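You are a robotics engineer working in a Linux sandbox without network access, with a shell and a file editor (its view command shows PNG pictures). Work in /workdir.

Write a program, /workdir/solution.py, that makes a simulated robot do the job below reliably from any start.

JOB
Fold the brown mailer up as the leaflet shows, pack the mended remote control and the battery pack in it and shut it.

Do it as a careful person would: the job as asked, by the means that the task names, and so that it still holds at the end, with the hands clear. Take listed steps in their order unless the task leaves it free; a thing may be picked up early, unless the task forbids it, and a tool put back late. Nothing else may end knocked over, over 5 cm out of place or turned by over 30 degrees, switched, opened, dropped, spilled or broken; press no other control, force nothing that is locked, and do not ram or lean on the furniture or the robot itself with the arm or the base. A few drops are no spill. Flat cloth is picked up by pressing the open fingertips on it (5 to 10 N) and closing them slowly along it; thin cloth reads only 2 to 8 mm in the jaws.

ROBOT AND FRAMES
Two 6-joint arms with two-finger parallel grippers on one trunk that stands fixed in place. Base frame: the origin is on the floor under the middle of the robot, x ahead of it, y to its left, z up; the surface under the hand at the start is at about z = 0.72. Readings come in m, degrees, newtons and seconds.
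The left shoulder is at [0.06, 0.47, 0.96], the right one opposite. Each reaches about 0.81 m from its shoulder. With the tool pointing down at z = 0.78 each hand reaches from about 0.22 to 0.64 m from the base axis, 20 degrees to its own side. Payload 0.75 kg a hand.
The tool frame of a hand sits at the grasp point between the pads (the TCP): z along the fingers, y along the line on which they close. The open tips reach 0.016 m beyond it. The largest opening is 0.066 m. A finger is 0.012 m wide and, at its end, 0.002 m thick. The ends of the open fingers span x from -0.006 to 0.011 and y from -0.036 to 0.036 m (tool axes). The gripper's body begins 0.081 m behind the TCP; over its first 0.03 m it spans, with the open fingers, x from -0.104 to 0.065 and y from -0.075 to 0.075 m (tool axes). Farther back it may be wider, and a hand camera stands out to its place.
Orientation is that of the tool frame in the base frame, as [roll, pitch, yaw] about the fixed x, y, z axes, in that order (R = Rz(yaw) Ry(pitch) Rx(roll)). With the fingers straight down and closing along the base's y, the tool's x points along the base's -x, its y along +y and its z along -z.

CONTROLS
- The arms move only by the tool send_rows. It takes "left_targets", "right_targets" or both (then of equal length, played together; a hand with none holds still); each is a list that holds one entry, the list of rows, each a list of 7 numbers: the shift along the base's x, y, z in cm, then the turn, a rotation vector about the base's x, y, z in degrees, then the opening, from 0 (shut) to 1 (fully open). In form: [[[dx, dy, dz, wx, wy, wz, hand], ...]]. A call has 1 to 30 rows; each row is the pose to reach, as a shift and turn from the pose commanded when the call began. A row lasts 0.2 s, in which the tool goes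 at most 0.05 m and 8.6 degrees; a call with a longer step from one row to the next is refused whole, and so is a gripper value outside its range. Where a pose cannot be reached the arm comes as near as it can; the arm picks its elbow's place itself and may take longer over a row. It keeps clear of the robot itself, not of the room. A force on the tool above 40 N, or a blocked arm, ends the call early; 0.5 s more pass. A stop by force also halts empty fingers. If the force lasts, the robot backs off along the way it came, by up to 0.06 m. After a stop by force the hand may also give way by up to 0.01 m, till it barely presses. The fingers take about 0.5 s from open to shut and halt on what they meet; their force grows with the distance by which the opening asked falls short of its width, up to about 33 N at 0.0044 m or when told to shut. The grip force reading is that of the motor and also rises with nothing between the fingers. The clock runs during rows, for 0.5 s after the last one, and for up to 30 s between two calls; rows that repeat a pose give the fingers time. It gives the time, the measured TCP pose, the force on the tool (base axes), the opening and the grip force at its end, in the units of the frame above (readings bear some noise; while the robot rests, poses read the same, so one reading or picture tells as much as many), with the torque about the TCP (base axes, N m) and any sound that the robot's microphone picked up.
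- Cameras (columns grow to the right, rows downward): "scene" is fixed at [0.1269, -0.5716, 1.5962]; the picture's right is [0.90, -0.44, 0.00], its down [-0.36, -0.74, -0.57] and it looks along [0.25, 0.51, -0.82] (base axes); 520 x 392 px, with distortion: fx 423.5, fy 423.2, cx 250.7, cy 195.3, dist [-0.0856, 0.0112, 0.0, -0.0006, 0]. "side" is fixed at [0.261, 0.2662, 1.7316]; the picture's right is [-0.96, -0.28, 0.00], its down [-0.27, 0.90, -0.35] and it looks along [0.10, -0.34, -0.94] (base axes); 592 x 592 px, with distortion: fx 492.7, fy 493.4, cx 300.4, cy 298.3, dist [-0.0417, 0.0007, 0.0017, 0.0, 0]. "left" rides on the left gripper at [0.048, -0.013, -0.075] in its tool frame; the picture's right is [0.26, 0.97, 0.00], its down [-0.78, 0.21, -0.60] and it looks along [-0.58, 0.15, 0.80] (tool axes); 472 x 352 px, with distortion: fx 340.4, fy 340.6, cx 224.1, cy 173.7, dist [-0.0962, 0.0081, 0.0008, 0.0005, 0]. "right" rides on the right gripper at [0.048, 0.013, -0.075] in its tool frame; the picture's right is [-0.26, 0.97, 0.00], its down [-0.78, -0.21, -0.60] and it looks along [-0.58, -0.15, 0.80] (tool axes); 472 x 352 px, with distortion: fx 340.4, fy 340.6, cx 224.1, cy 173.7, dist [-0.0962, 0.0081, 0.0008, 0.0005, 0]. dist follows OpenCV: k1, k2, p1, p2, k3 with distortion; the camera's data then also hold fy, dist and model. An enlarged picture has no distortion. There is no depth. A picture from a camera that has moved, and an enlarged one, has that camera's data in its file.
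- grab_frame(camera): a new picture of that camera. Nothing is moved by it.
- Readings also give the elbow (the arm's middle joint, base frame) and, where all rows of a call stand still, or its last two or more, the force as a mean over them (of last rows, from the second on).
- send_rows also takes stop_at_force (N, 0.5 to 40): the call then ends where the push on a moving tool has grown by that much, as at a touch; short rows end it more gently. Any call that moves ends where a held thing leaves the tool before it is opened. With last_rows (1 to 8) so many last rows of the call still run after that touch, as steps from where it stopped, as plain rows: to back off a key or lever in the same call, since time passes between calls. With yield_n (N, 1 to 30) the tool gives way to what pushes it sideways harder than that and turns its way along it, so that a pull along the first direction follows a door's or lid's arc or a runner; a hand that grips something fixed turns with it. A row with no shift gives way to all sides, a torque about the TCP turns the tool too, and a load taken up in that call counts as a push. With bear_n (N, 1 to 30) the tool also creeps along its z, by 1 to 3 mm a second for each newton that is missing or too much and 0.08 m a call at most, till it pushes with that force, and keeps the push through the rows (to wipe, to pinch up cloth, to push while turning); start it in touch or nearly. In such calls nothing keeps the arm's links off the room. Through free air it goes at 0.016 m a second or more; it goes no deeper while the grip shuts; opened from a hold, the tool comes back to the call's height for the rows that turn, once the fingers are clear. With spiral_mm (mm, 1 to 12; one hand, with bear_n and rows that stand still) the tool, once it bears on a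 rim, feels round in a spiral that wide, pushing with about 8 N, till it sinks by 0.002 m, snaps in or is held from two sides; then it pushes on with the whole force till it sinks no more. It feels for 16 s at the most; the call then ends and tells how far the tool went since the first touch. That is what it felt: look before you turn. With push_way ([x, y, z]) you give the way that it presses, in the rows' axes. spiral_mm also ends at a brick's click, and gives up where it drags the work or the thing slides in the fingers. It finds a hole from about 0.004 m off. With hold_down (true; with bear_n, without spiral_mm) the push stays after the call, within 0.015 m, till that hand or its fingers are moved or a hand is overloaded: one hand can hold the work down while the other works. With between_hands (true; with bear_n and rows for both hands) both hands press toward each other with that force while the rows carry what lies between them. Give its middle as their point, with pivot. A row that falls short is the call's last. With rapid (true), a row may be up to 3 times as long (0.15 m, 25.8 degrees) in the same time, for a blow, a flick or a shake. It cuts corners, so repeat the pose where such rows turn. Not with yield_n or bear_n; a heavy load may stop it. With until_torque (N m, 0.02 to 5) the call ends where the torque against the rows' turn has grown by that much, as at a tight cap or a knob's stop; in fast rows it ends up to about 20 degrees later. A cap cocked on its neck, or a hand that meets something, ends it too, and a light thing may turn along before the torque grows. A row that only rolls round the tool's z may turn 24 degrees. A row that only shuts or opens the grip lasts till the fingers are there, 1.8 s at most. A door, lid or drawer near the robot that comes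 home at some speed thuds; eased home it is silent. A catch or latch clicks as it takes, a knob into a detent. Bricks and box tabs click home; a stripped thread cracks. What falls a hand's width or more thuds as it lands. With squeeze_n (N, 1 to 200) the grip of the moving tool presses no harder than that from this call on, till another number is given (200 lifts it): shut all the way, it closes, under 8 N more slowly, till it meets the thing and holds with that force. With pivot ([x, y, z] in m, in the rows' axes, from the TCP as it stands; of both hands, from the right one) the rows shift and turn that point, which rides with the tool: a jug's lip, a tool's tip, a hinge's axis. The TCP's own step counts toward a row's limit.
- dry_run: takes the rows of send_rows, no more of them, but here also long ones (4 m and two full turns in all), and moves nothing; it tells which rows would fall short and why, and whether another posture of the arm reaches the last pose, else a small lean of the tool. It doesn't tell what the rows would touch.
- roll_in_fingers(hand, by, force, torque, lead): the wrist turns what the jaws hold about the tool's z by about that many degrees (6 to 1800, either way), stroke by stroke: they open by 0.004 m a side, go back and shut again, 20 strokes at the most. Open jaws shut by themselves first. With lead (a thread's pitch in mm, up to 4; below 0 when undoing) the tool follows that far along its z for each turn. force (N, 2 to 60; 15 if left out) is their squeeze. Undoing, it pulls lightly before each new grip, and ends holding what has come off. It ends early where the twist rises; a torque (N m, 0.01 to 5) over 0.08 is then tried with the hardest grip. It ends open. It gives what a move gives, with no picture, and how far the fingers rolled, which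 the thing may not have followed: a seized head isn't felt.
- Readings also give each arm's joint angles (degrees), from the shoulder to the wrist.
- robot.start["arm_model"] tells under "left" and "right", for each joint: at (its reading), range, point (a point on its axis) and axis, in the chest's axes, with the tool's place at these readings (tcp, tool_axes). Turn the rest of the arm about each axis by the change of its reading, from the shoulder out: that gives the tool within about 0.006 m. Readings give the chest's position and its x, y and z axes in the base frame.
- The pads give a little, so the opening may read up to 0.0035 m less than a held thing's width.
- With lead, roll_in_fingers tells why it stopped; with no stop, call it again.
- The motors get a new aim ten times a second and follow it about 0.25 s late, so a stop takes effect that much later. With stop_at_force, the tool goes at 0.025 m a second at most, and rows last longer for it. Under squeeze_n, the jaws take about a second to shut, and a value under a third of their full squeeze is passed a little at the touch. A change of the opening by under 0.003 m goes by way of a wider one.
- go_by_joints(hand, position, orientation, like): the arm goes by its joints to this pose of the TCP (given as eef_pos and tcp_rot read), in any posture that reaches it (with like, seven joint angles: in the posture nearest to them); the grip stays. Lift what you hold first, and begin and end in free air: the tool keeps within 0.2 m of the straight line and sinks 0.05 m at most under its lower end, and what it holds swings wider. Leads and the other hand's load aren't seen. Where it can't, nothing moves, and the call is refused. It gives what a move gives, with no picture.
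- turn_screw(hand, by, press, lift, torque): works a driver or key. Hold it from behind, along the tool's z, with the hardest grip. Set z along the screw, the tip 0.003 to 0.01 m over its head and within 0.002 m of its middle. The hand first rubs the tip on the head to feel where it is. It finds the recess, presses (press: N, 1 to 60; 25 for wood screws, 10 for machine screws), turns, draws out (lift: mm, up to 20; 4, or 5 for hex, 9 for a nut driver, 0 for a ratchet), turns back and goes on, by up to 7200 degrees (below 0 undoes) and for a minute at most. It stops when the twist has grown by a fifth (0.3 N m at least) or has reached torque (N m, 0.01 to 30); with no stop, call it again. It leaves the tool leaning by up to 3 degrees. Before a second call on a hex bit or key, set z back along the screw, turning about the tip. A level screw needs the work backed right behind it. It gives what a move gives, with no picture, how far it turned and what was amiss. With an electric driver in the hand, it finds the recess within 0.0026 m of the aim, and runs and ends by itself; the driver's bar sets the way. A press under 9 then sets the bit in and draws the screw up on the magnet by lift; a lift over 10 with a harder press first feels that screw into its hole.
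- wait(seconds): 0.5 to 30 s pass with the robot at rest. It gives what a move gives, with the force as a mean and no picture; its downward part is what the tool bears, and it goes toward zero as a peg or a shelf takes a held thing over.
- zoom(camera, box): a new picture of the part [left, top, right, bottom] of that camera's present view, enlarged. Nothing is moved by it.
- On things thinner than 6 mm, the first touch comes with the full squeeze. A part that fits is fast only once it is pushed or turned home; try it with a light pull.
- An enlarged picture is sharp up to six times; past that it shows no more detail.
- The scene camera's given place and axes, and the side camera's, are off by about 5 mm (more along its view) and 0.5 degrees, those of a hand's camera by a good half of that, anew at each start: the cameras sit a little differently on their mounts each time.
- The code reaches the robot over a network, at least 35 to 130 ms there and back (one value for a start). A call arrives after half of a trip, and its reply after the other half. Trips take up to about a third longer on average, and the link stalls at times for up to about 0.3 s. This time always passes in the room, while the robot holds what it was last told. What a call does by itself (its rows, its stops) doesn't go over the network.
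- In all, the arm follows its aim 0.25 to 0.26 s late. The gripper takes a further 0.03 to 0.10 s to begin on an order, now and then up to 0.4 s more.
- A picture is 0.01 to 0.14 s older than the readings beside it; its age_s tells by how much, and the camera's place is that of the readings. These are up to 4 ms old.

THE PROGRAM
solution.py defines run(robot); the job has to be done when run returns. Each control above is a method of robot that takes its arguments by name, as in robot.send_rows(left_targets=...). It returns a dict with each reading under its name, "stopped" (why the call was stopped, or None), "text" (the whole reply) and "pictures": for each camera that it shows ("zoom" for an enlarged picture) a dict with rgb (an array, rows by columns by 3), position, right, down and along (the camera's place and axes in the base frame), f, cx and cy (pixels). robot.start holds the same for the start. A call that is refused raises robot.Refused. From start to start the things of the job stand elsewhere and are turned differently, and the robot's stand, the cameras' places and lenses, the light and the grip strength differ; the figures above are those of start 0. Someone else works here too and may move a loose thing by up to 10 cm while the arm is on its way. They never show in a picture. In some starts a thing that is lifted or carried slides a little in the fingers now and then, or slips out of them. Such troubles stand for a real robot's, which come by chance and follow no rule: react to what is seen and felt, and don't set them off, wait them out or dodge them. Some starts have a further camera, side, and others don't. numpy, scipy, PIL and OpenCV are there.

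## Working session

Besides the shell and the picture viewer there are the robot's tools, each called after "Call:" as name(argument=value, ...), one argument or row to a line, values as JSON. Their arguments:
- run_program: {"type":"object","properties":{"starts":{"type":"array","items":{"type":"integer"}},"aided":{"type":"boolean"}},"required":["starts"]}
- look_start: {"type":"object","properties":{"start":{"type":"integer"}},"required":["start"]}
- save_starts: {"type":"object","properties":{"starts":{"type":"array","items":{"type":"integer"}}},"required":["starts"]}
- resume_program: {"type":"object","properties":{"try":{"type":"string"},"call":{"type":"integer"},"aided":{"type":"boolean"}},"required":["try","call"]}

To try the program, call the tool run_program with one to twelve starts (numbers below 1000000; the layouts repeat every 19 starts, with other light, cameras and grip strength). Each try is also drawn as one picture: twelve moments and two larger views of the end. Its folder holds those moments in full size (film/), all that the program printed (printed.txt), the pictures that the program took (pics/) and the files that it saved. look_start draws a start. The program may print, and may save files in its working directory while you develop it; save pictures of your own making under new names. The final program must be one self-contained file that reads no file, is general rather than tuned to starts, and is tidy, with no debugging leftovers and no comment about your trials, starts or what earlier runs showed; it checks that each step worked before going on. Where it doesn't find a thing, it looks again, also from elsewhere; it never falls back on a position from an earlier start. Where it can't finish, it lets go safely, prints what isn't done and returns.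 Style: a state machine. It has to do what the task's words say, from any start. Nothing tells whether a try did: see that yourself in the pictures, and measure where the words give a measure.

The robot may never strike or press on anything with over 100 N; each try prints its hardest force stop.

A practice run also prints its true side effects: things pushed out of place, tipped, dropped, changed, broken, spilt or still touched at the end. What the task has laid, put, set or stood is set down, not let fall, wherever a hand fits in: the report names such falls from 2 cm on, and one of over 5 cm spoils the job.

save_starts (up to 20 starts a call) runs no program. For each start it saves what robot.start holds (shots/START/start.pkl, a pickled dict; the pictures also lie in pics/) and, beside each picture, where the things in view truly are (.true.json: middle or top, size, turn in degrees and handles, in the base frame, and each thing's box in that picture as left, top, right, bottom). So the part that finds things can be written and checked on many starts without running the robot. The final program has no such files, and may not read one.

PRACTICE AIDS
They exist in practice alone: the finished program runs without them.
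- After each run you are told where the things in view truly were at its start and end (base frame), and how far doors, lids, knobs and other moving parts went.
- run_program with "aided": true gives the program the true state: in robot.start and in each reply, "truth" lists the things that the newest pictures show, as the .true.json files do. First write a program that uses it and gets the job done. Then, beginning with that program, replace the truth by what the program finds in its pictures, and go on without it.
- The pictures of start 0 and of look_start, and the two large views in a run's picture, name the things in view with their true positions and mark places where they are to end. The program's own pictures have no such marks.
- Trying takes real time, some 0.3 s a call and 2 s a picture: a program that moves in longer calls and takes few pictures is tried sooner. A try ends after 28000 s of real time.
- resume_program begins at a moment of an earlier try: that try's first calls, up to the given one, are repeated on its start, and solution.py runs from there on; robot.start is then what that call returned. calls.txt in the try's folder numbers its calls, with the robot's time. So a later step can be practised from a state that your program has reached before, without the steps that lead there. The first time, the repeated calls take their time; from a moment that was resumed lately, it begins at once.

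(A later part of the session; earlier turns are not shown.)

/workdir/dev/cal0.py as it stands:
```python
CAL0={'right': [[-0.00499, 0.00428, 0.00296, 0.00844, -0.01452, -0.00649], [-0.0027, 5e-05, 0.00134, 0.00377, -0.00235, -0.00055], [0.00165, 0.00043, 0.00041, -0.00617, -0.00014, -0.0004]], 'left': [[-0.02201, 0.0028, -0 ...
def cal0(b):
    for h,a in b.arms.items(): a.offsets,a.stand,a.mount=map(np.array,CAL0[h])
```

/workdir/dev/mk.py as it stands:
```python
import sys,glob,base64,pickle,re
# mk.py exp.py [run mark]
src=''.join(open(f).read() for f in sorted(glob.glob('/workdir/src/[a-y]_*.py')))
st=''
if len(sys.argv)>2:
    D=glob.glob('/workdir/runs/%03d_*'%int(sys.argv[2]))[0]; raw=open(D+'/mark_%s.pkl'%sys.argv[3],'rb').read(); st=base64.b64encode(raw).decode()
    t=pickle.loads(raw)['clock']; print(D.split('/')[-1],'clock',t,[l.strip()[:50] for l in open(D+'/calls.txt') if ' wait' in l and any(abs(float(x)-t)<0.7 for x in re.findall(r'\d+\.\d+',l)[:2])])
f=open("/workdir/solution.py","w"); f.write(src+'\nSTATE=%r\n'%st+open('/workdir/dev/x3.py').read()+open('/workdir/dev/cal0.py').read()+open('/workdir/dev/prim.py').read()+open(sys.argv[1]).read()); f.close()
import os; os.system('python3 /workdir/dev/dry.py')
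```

```bash
cd /workdir; ls; ls runs | tail -8; wc -l src/*.py dev/prim.py dev/x3.py dev/cal0.py dev/mk.py
```

```text
dev
pics
runs
shots
solution.py
src
start0
view
043_start0
044_start0
045_start0
046_start0
047_start0
048_start0
049_start0
050_start0
  320 src/a_base.py
   52 src/b_model.py
   53 src/c_move.py
  262 dev/prim.py
   68 dev/x3.py
    3 dev/cal0.py
    9 dev/mk.py
  767 total
```

```bash
cd /workdir; cat src/a_base.py src/b_model.py src/c_move.py
```

```text
import numpy as np
import cv2
from scipy.spatial.transform import Rotation

TABLE = 0.72
HANDS = ("left", "right")
X, Y, Z = np.eye(3)


class Trouble(Exception):
    """A step did not work out."""


# ---------------------------------------------------------------- geometry

def unit(v):
    v = np.asarray(v, float)
    return v / np.linalg.norm(v)


def spin(vector):
    """Rotation matrix of a rotation vector in radians."""
    return cv2.Rodrigues(np.asarray(vector, float))[0]


def turn(axis, degrees):
    return spin(np.asarray(axis, float) * np.radians(degrees))


def log_turn(R):
    return Rotation.from_matrix(R).as_rotvec()


def tool_axes(along, closing):
    """Tool frame with the fingers along one direction, closing along another."""
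    z = unit(along)
    y = unit(closing - z * np.dot(closing, z))
    return np.column_stack([np.cross(y, z), y, z])


def rot_z(a):
    c, s = np.cos(a), np.sin(a)
    return np.array([[c, -s, 0], [s, c, 0], [0, 0, 1.0]])


def rot_y(a):
    c, s = np.cos(a), np.sin(a)
    return np.array([[c, 0, s], [0, 1.0, 0], [-s, 0, c]])


def wrap(a):
    return (a + np.pi) % (2 * np.pi) - np.pi


DOWN = tool_axes(-Z, Y)


# ---------------------------------------------------------------- the arms

UPPER_ARM = np.array([0.05955, 0.0, 0.3])
FOREARM, HAND_LENGTH = 0.3, 0.1997
TIP = np.array([0.0025, 0.0, 0.016])        # middle of the fingertips, from the TCP
FULL_OPENING = 0.066
JOINT_LOW = np.radians([-175, -104, 2, -175, -105, -175])
JOINT_HIGH = np.radians([175, 70, 178, 175, 126, 175])
STIFFNESS = np.array([80.0, 280.0, 160.0, 25.0, 60.0, 10.0])        # N m per radian
SAG = np.radians([0, 0.125, 0.115, 0.85, 0.5, 0])                    # per N m of weight
SLACK = np.radians([0.28, 0.17, 0.42, 0.17, 0.15, 0.35])             # friction band
SLACK_PER_LOAD = np.radians([0, 0.062, 0, 0, 0, 0])


class Arm:
    """One arm: its kinematics, their calibration and its friction."""

    def __init__(self, name, reply):
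        self.name = name
        self.side = 1 if name == "left" else -1
        self.signs = np.array([-1, 1, 1, -1, 1, -1]) if name == "left" else np.ones(6)
        self.shoulder = np.array([0.06, 0.47 * self.side, 0.96])
        self.offsets, self.stand, self.mount = np.zeros((3, 6))
        self.leaning = np.zeros(6)      # which way each joint last moved
        self.trim = np.zeros(6)         # correction learnt from the readings
        self.push = np.zeros(3)
        self.grip = 1.0
        self.lost = True                # the commanded pose is known only roughly
        self.read(reply)
        self.goal = self.q.copy()
        self.aim = self.chain(self.q)[:2]

    def read(self, reply):
        name = self.name
        rough = np.radians(reply[name + "_joint angles"])[[0, 1, 3, 4, 5, 6]] * self.signs
        self.tcp = np.array(reply[name + "_eef_pos"], float)
        self.axes = Rotation.from_euler("xyz", reply[name + "_tcp_rot"], degrees=True).as_matrix()
        fine = self.solve(self.tcp, self.axes, rough)
        self.q = fine if fine is not None and np.abs(fine - rough).max() < 0.02 else rough
        self.opening = reply[name + "_opening"]
        self.force = np.array(reply[name + "_wrist_force"], float)

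    def chain(self, q):
        """TCP, tool axes, and a point and the axis of each joint."""
        waist = rot_z(q[0])
        upper = waist @ rot_y(q[1])
        fore = upper @ rot_y(q[2])
        rolled = fore @ rot_z(q[3])
        R = rolled @ rot_y(q[4]) @ rot_z(q[5])
        elbow = self.shoulder + upper @ UPPER_ARM
        wrist = elbow + fore[:, 2] * FOREARM
        points = np.array([self.shoulder, self.shoulder, elbow, wrist, wrist, wrist])
        axes = np.array([Z, waist[:, 1], waist[:, 1], fore[:, 2], rolled[:, 1], R[:, 2]])
        return wrist + R[:, 2] * HAND_LENGTH, R, points, axes

    def solve(self, tcp, R, near=None):
        """Joint angles for a TCP pose, or None where it is out of reach."""
        w = tcp - R[:, 2] * HAND_LENGTH - self.shoulder
        upper, kink = np.linalg.norm(UPPER_ARM), np.arctan2(UPPER_ARM[0], UPPER_ARM[2])
        c = (w @ w - upper ** 2 - FOREARM ** 2) / (2 * upper * FOREARM)
        if abs(c) > 1:
            return None
        bend = np.arccos(c)
        lift = np.arctan2(np.hypot(w[0], w[1]), w[2]) - np.arctan2(FOREARM * np.sin(bend), upper + FOREARM * c)
        waist = np.arctan2(w[1], w[0])
        M = (rot_z(waist) @ rot_y(lift + bend)).T @ R
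        q = np.array([waist, lift - kink, bend + kink, np.arctan2(M[1, 2], M[0, 2]),
                      np.arccos(np.clip(M[2, 2], -1, 1)), np.arctan2(M[2, 1], -M[2, 0])])
        if near is not None:
            other = np.r_[q[:3], wrap(q[3] + np.pi), -q[4], wrap(q[5] + np.pi)]
            if np.abs(other - near).sum() < np.abs(q - near).sum():
                return other
        return q

    def pose(self, q=None):
        """True place of the fingertips and true tool axes."""
        tcp, R = self.chain((self.q if q is None else q) + self.offsets)[:2]
        tilt = spin(self.stand[3:])
        return self.shoulder + self.stand[:3] + tilt @ (tcp + R @ TIP - self.shoulder), tilt @ R

    def joints_for(self, tip, R):
        """Readings at which the fingertips truly have this pose, or None."""
        tilt = spin(self.stand[3:]).T
        q = self.solve(self.shoulder + tilt @ (tip - R @ TIP - self.shoulder - self.stand[:3]), tilt @ R)
        return None if q is None else q - self.offsets

    def room(self, tip, R):
        """Degrees left to the nearest joint limit or to the stretched wrist."""
        q = self.joints_for(tip, R)
        if q is None:
            return -90.0
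        return np.degrees(min((q - JOINT_LOW).min(), (JOINT_HIGH - q).min(), q[4] - 0.1, q[2] - 0.35))

    def weight(self, q):
        """Torque of the arm's own weight on each joint."""
        _, R, points, axes = self.chain(q)
        elbow, wrist = points[2], points[3]
        torque = np.zeros(6)
        for mass, centre, n in ((0.97, 0.3 * self.shoulder + 0.7 * elbow, 2), (0.85, 0.6 * elbow + 0.4 * wrist, 3),
                                (0.45, 0.25 * elbow + 0.75 * wrist, 4), (0.72, wrist + R @ [-0.01, 0, 0.1], 6)):
            arm = centre - points[:n]
            torque[:n] += 9.81 * mass * (arm[:, 0] * axes[:n, 1] - arm[:, 1] * axes[:n, 0])
        return torque

    def jacobian(self, q):
        tcp, R, points, axes = self.chain(q)
        return np.cross(axes, tcp + R @ TIP - points).T

    def command(self, q, push):
        """TCP pose to ask for, so that the arm comes to rest at q and pushes with this force."""
        load, effort = self.weight(q), self.jacobian(q).T @ push
        self.leaning = np.clip(self.leaning + (q - self.goal) / np.radians(0.15), -1, 1)
        self.goal, self.push = q, push
        self.slack = SLACK + SLACK_PER_LOAD * np.abs(load - effort)
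        return self.chain(q - SAG * load + self.slack * self.leaning + self.trim + effort / STIFFNESS)[:2]

    def miss(self):
        """Where the fingertips are, from where they were to go."""
        return self.pose()[0] - self.pose(self.goal)[0]

    def correct(self):
        """Trim the command by what the joints fell short."""
        short = self.goal - self.q
        wrong = np.abs(short) > np.radians([0.07, 0.07, 0.08, 0.25, 0.2, 0.5])
        back = wrong & (short * self.leaning < 0)
        self.leaning = np.where(back, np.sign(short), self.leaning)
        self.trim += np.where(wrong, short, 0) - 0.6 * back * self.slack * np.sign(short)
        self.trim = np.clip(self.trim, -0.025, 0.025)


class Way:
    """Rows for one hand, built piece by piece from where it was last sent."""

    def __init__(self, arm):
        self.arm = arm
        self.q, self.grip, self.push = arm.goal, arm.grip, arm.push
        self.tip, self.R = arm.pose(arm.goal)
        self.rows = []

    def add(self, q):
        if q is None or (q < JOINT_LOW).any() or (q > JOINT_HIGH).any() or np.abs(q - self.q).max() > 1.0:
            raise Trouble("the %s arm cannot reach there" % self.arm.name)
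        (first, before), (last, after) = self.arm.chain(self.q)[:2], self.arm.chain(q)[:2]
        n = int(max(np.linalg.norm(last - first) / 0.09, np.linalg.norm(log_turn(after @ before.T)) / 0.33)) + 1
        self.rows += [(self.q + (q - self.q) * (k + 1) / n, self.grip, self.push) for k in range(n)]
        self.q = q

    def to(self, tip=None, R=None, grip=None, push=None, step=0.025, degrees=6.0):
        """Go straight to a pose of the fingertips."""
        tip = self.tip if tip is None else np.asarray(tip, float)
        R = self.R if R is None else R
        start, end = self.push, self.push if push is None else np.asarray(push, float)
        self.grip = self.grip if grip is None else grip
        about = log_turn(R @ self.R.T)
        n = int(max(np.linalg.norm(tip - self.tip) / step, np.degrees(np.linalg.norm(about)) / degrees) + 0.999) or 1
        for s in np.arange(1, n + 1) / n:
            self.push = start + (end - start) * s
            self.add(self.arm.joints_for(self.tip + (tip - self.tip) * s, spin(about * s) @ self.R))
        self.tip, self.R = tip, R
        return self

    def by(self, shift, **more):
        return self.to(self.tip + shift, **more)

    def stay(self, rows=1):
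        for _ in range(rows):
            self.add(self.q)
        return self

    def swing(self, tip, R, grip=None):
        """Go to a pose through free air, the fingertips straight, the wrist by its joints."""
        tip = np.asarray(tip, float)
        first, last = self.q, self.arm.joints_for(tip, R)
        if last is None:
            raise Trouble("the %s arm cannot reach there" % self.arm.name)
        self.grip = self.grip if grip is None else grip
        n = int(max(np.linalg.norm(tip - self.tip) / 0.06, np.abs(last - first).max() / 0.24) + 2)
        for s in np.arange(1, n + 1) / n:
            s = 0.5 * s + 0.25 * (1 - np.cos(np.pi * s))
            q = first + (last - first) * s
            for _ in range(3):
                error = self.tip + (tip - self.tip) * s - self.arm.pose(q)[0]
                q[:3] += np.linalg.lstsq(self.arm.jacobian(q)[:, :3], error, rcond=1e-2)[0]
            self.add(q)
        self.tip, self.R = tip, R
        return self


class Body:
    """Both arms, and the calls that move them."""

    def __init__(self, robot):
        self.robot = robot
        self.arms = {name: Arm(name, robot.start) for name in HANDS}
        self.left, self.right = self.arms["left"], self.arms["right"]
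        self.reply = robot.start
        self.clicks = 0

    def take(self, reply):
        self.reply = reply
        for arm in self.arms.values():
            arm.read(reply)
        self.clicks += reply["text"].lower().count("click")

    def place(self, arm, tip, R):
        """Go by the joints; after it the commanded pose is known exactly."""
        q = arm.joints_for(np.asarray(tip, float), R)
        tcp, R = arm.chain(q)[:2]
        like = np.insert(np.degrees(q * arm.signs), 2, 0.0)
        self.take(self.robot.go_by_joints(hand=arm.name, position=tcp.tolist(), like=like.tolist(),
                                          orientation=Rotation.from_matrix(R).as_euler("xyz", degrees=True).tolist()))
        arm.aim, arm.goal, arm.push, arm.lost = (tcp, R), arm.q.copy(), np.zeros(3), False

    def play(self, *ways, **options):
        """Send the rows of one or two hands; tell whether they ran to their end."""
        count = max(len(way.rows) for way in ways)
        for way in ways:
            way.stay(count - len(way.rows))
        for first in range(0, count, 30):
            targets, aims, long_rows = {}, {}, False
            for way in ways:
                arm, rows = way.arm, []
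                before = arm.aim
                for q, grip, push in way.rows[first:first + 30]:
                    tcp, R = arm.command(q, push)
                    rows.append([*((tcp - arm.aim[0]) * 100), *np.degrees(log_turn(R @ arm.aim[1].T)), grip])
                    long_rows |= np.linalg.norm(tcp - before[0]) > 0.049
                    long_rows |= np.linalg.norm(log_turn(R @ before[1].T)) > 0.148
                    before, arm.grip = (tcp, R), grip
                targets[arm.name + "_targets"] = [np.array(rows).tolist()]
                aims[arm] = before
            if long_rows:
                targets["rapid"] = True
            self.take(self.robot.send_rows(**targets, **options))
            for arm, aim in aims.items():
                arm.aim = aim
            fell_short = "out of reach" in self.reply["text"]
            if self.reply["stopped"] or fell_short:
                print("stopped:", self.reply["stopped"] or "out of reach")
                for arm in aims:
                    arm.aim, arm.goal, arm.push = (arm.tcp, arm.axes), arm.q.copy(), np.zeros(3)
                    arm.leaning, arm.trim = np.zeros((2, 6))
                    arm.lost = True
                return False
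        return True

    def settle(self, *arms, within=0.001, tries=3):
        """Bring hands that stand in free air closely to where they were sent."""
        for _ in range(tries):
            off = [arm for arm in arms if np.linalg.norm(arm.miss()) > within]
            if not off:
                return
            for arm in off:
                arm.correct()
            self.play(*[Way(arm).stay() for arm in off])

    def go(self, *ways, within=0.0015):
        """Play rows that end in free air, and settle there."""
        for way in ways:
            way.arm.trim *= 0.5
        if not self.play(*ways):
            raise Trouble("a hand met something on its way")
        self.settle(*[way.arm for way in ways], within=within)


# ---------------------------------------------------------------- the mailer
# Millimetres in the mailer's frame: x to its right, y toward the lid, z up from the table.

CARD = 3.0
WALL_Y, EAR_X, SIDE_X, TOP_X, INNER_X, RIM_X = 59.0, 95.0, 98.2, 159.4, 166.1, 224.5
LID_Y, WING_X, FLAP_Y = 120.0, 87.0, 234.0


def mirrored(half):
    return half + [(-x, y) for x, y in half[::-1]]


def mailer_panels():
    """Each panel's parent, a point of its crease, its outward direction and its outline when flat."""
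    panels = {
        "base": (None, None, None, mirrored([(SIDE_X, -WALL_Y), (SIDE_X, WALL_Y)])),
        "front": ("base", (0, -WALL_Y), -Y, mirrored(
            [(0.1, -109.5), (5.5, -111), (9.2, -114.5), (10.6, -120), (EAR_X, -120), (EAR_X, -WALL_Y)])),
        "back": ("base", (0, WALL_Y), Y, mirrored([(EAR_X, WALL_Y), (EAR_X, LID_Y)])),
        "lid": ("back", (0, LID_Y), Y, mirrored([(87.5, LID_Y), (87.5, FLAP_Y)])),
        "flap": ("lid", (0, FLAP_Y), Y, mirrored(
            [(82.3, FLAP_Y), (82.3, 267), (80.5, 275), (76, 282), (69, 287), (61, 288.7)]))}
    ear = [(EAR_X, 61.8), (146, 61.8), (149.3, 65.5), (149.3, 102.3), (125, 115.7), (EAR_X, 118.3)]
    wing = [(87.5, 122.5), (95.5, 124), (104, 128), (113, 135), (121.5, 144.5), (130, 156.5), (138.8, 171),
            (138.8, 209.5), (87.5, 227.5)]
    inner = [(INNER_X, -56.3), (RIM_X, -53.3), (RIM_X, -42.5), (227.5, -40), (227.5, -22), (RIM_X, -19.5)]
    inner += [(x, -y) for x, y in inner[::-1]]
    outer = [(SIDE_X, -60.5), (TOP_X, -60.5), (TOP_X, 60.5), (SIDE_X, 60.5)]
    top = [(TOP_X, -56.5), (INNER_X, -56.5), (INNER_X, 56.5), (TOP_X, 56.5)]
    for s in (1, -1):
        for name, parent, x, outline in (
                ("front ear", "front", EAR_X, [(x, -y) for x, y in ear[::-1]]), ("back ear", "back", EAR_X, ear),
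                ("wing", "lid", WING_X, wing), ("outer", "base", SIDE_X, outer),
                ("top", ("outer", s), TOP_X, top), ("inner", ("top", s), INNER_X, inner)):
            panels[name, s] = (parent, (s * x, 0), s * X, [(s * u, v) for u, v in outline[::s]])
    return panels


PANELS = mailer_panels()


def panel_frames(angles):
    """For each panel, the turn and shift that take it from the flat blank to where it is."""
    frames = {"base": (np.eye(3), np.zeros(3))}
    for name, (parent, point, outward, _) in PANELS.items():
        if parent:
            R, t = frames[parent]
            bend, hinge = turn(np.cross(outward, Z), angles.get(name, 0.0)), np.array([*point, CARD / 2])
            frames[name] = (R @ bend, t + R @ (hinge - bend @ hinge))
    return frames


class Mailer:
    """Where the mailer lies and how far each of its creases is folded."""

    def __init__(self, x, y, yaw):
        self.put(x, y, yaw)
        self.angles = {}

    def put(self, x, y, yaw):
        self.origin, self.yaw, self.axes = np.array([x, y, TABLE]), yaw, turn(Z, yaw)

    def at(self, point):
        return self.origin + np.asarray(point, float) @ self.axes.T / 1000

    def within(self, point):
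        return (np.asarray(point, float) - self.origin) @ self.axes * 1000


def stance(bearing, elevation, roll):
    """Axes of the right hand in the mailer's frame.

    The wrist lies at that bearing (0 to the right, 90 toward the lid) and elevation from the fingertips.
    With roll 0 the large camera is on top, with roll 90 toward the lid.
    """
    return turn(Z, bearing) @ turn(Y, -elevation) @ turn(X, -roll) @ tool_axes(-X, -Y)


class Stroke(Way):
    """A way given in the mailer's frame for the right hand; the left hand takes its mirror image."""

    def __init__(self, arm, mailer):
        super().__init__(arm)
        self.mailer = mailer
        self.frame = mailer.axes @ np.diag([-arm.side, 1.0, 1.0])
        self.flip = np.diag([1.0, -arm.side, 1.0])

    def local(self, tip):
        return (tip - self.mailer.origin) @ self.frame * 1000

    def world(self, point, axes):
        tip = self.tip if point is None else self.mailer.origin + self.frame @ point / 1000
        return tip, self.R if axes is None else self.frame @ axes @ self.flip

    def move(self, point=None, axes=None, push=None, step=25.0, **more):
        push = None if push is None else self.frame @ push
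        return self.to(*self.world(point, axes), push=push, step=step / 1000, **more)

    def shift(self, by, **more):
        return self.move(self.local(self.tip) + by, **more)

    def fly(self, point, axes, grip=None):
        return self.swing(*self.world(point, axes), grip)
```

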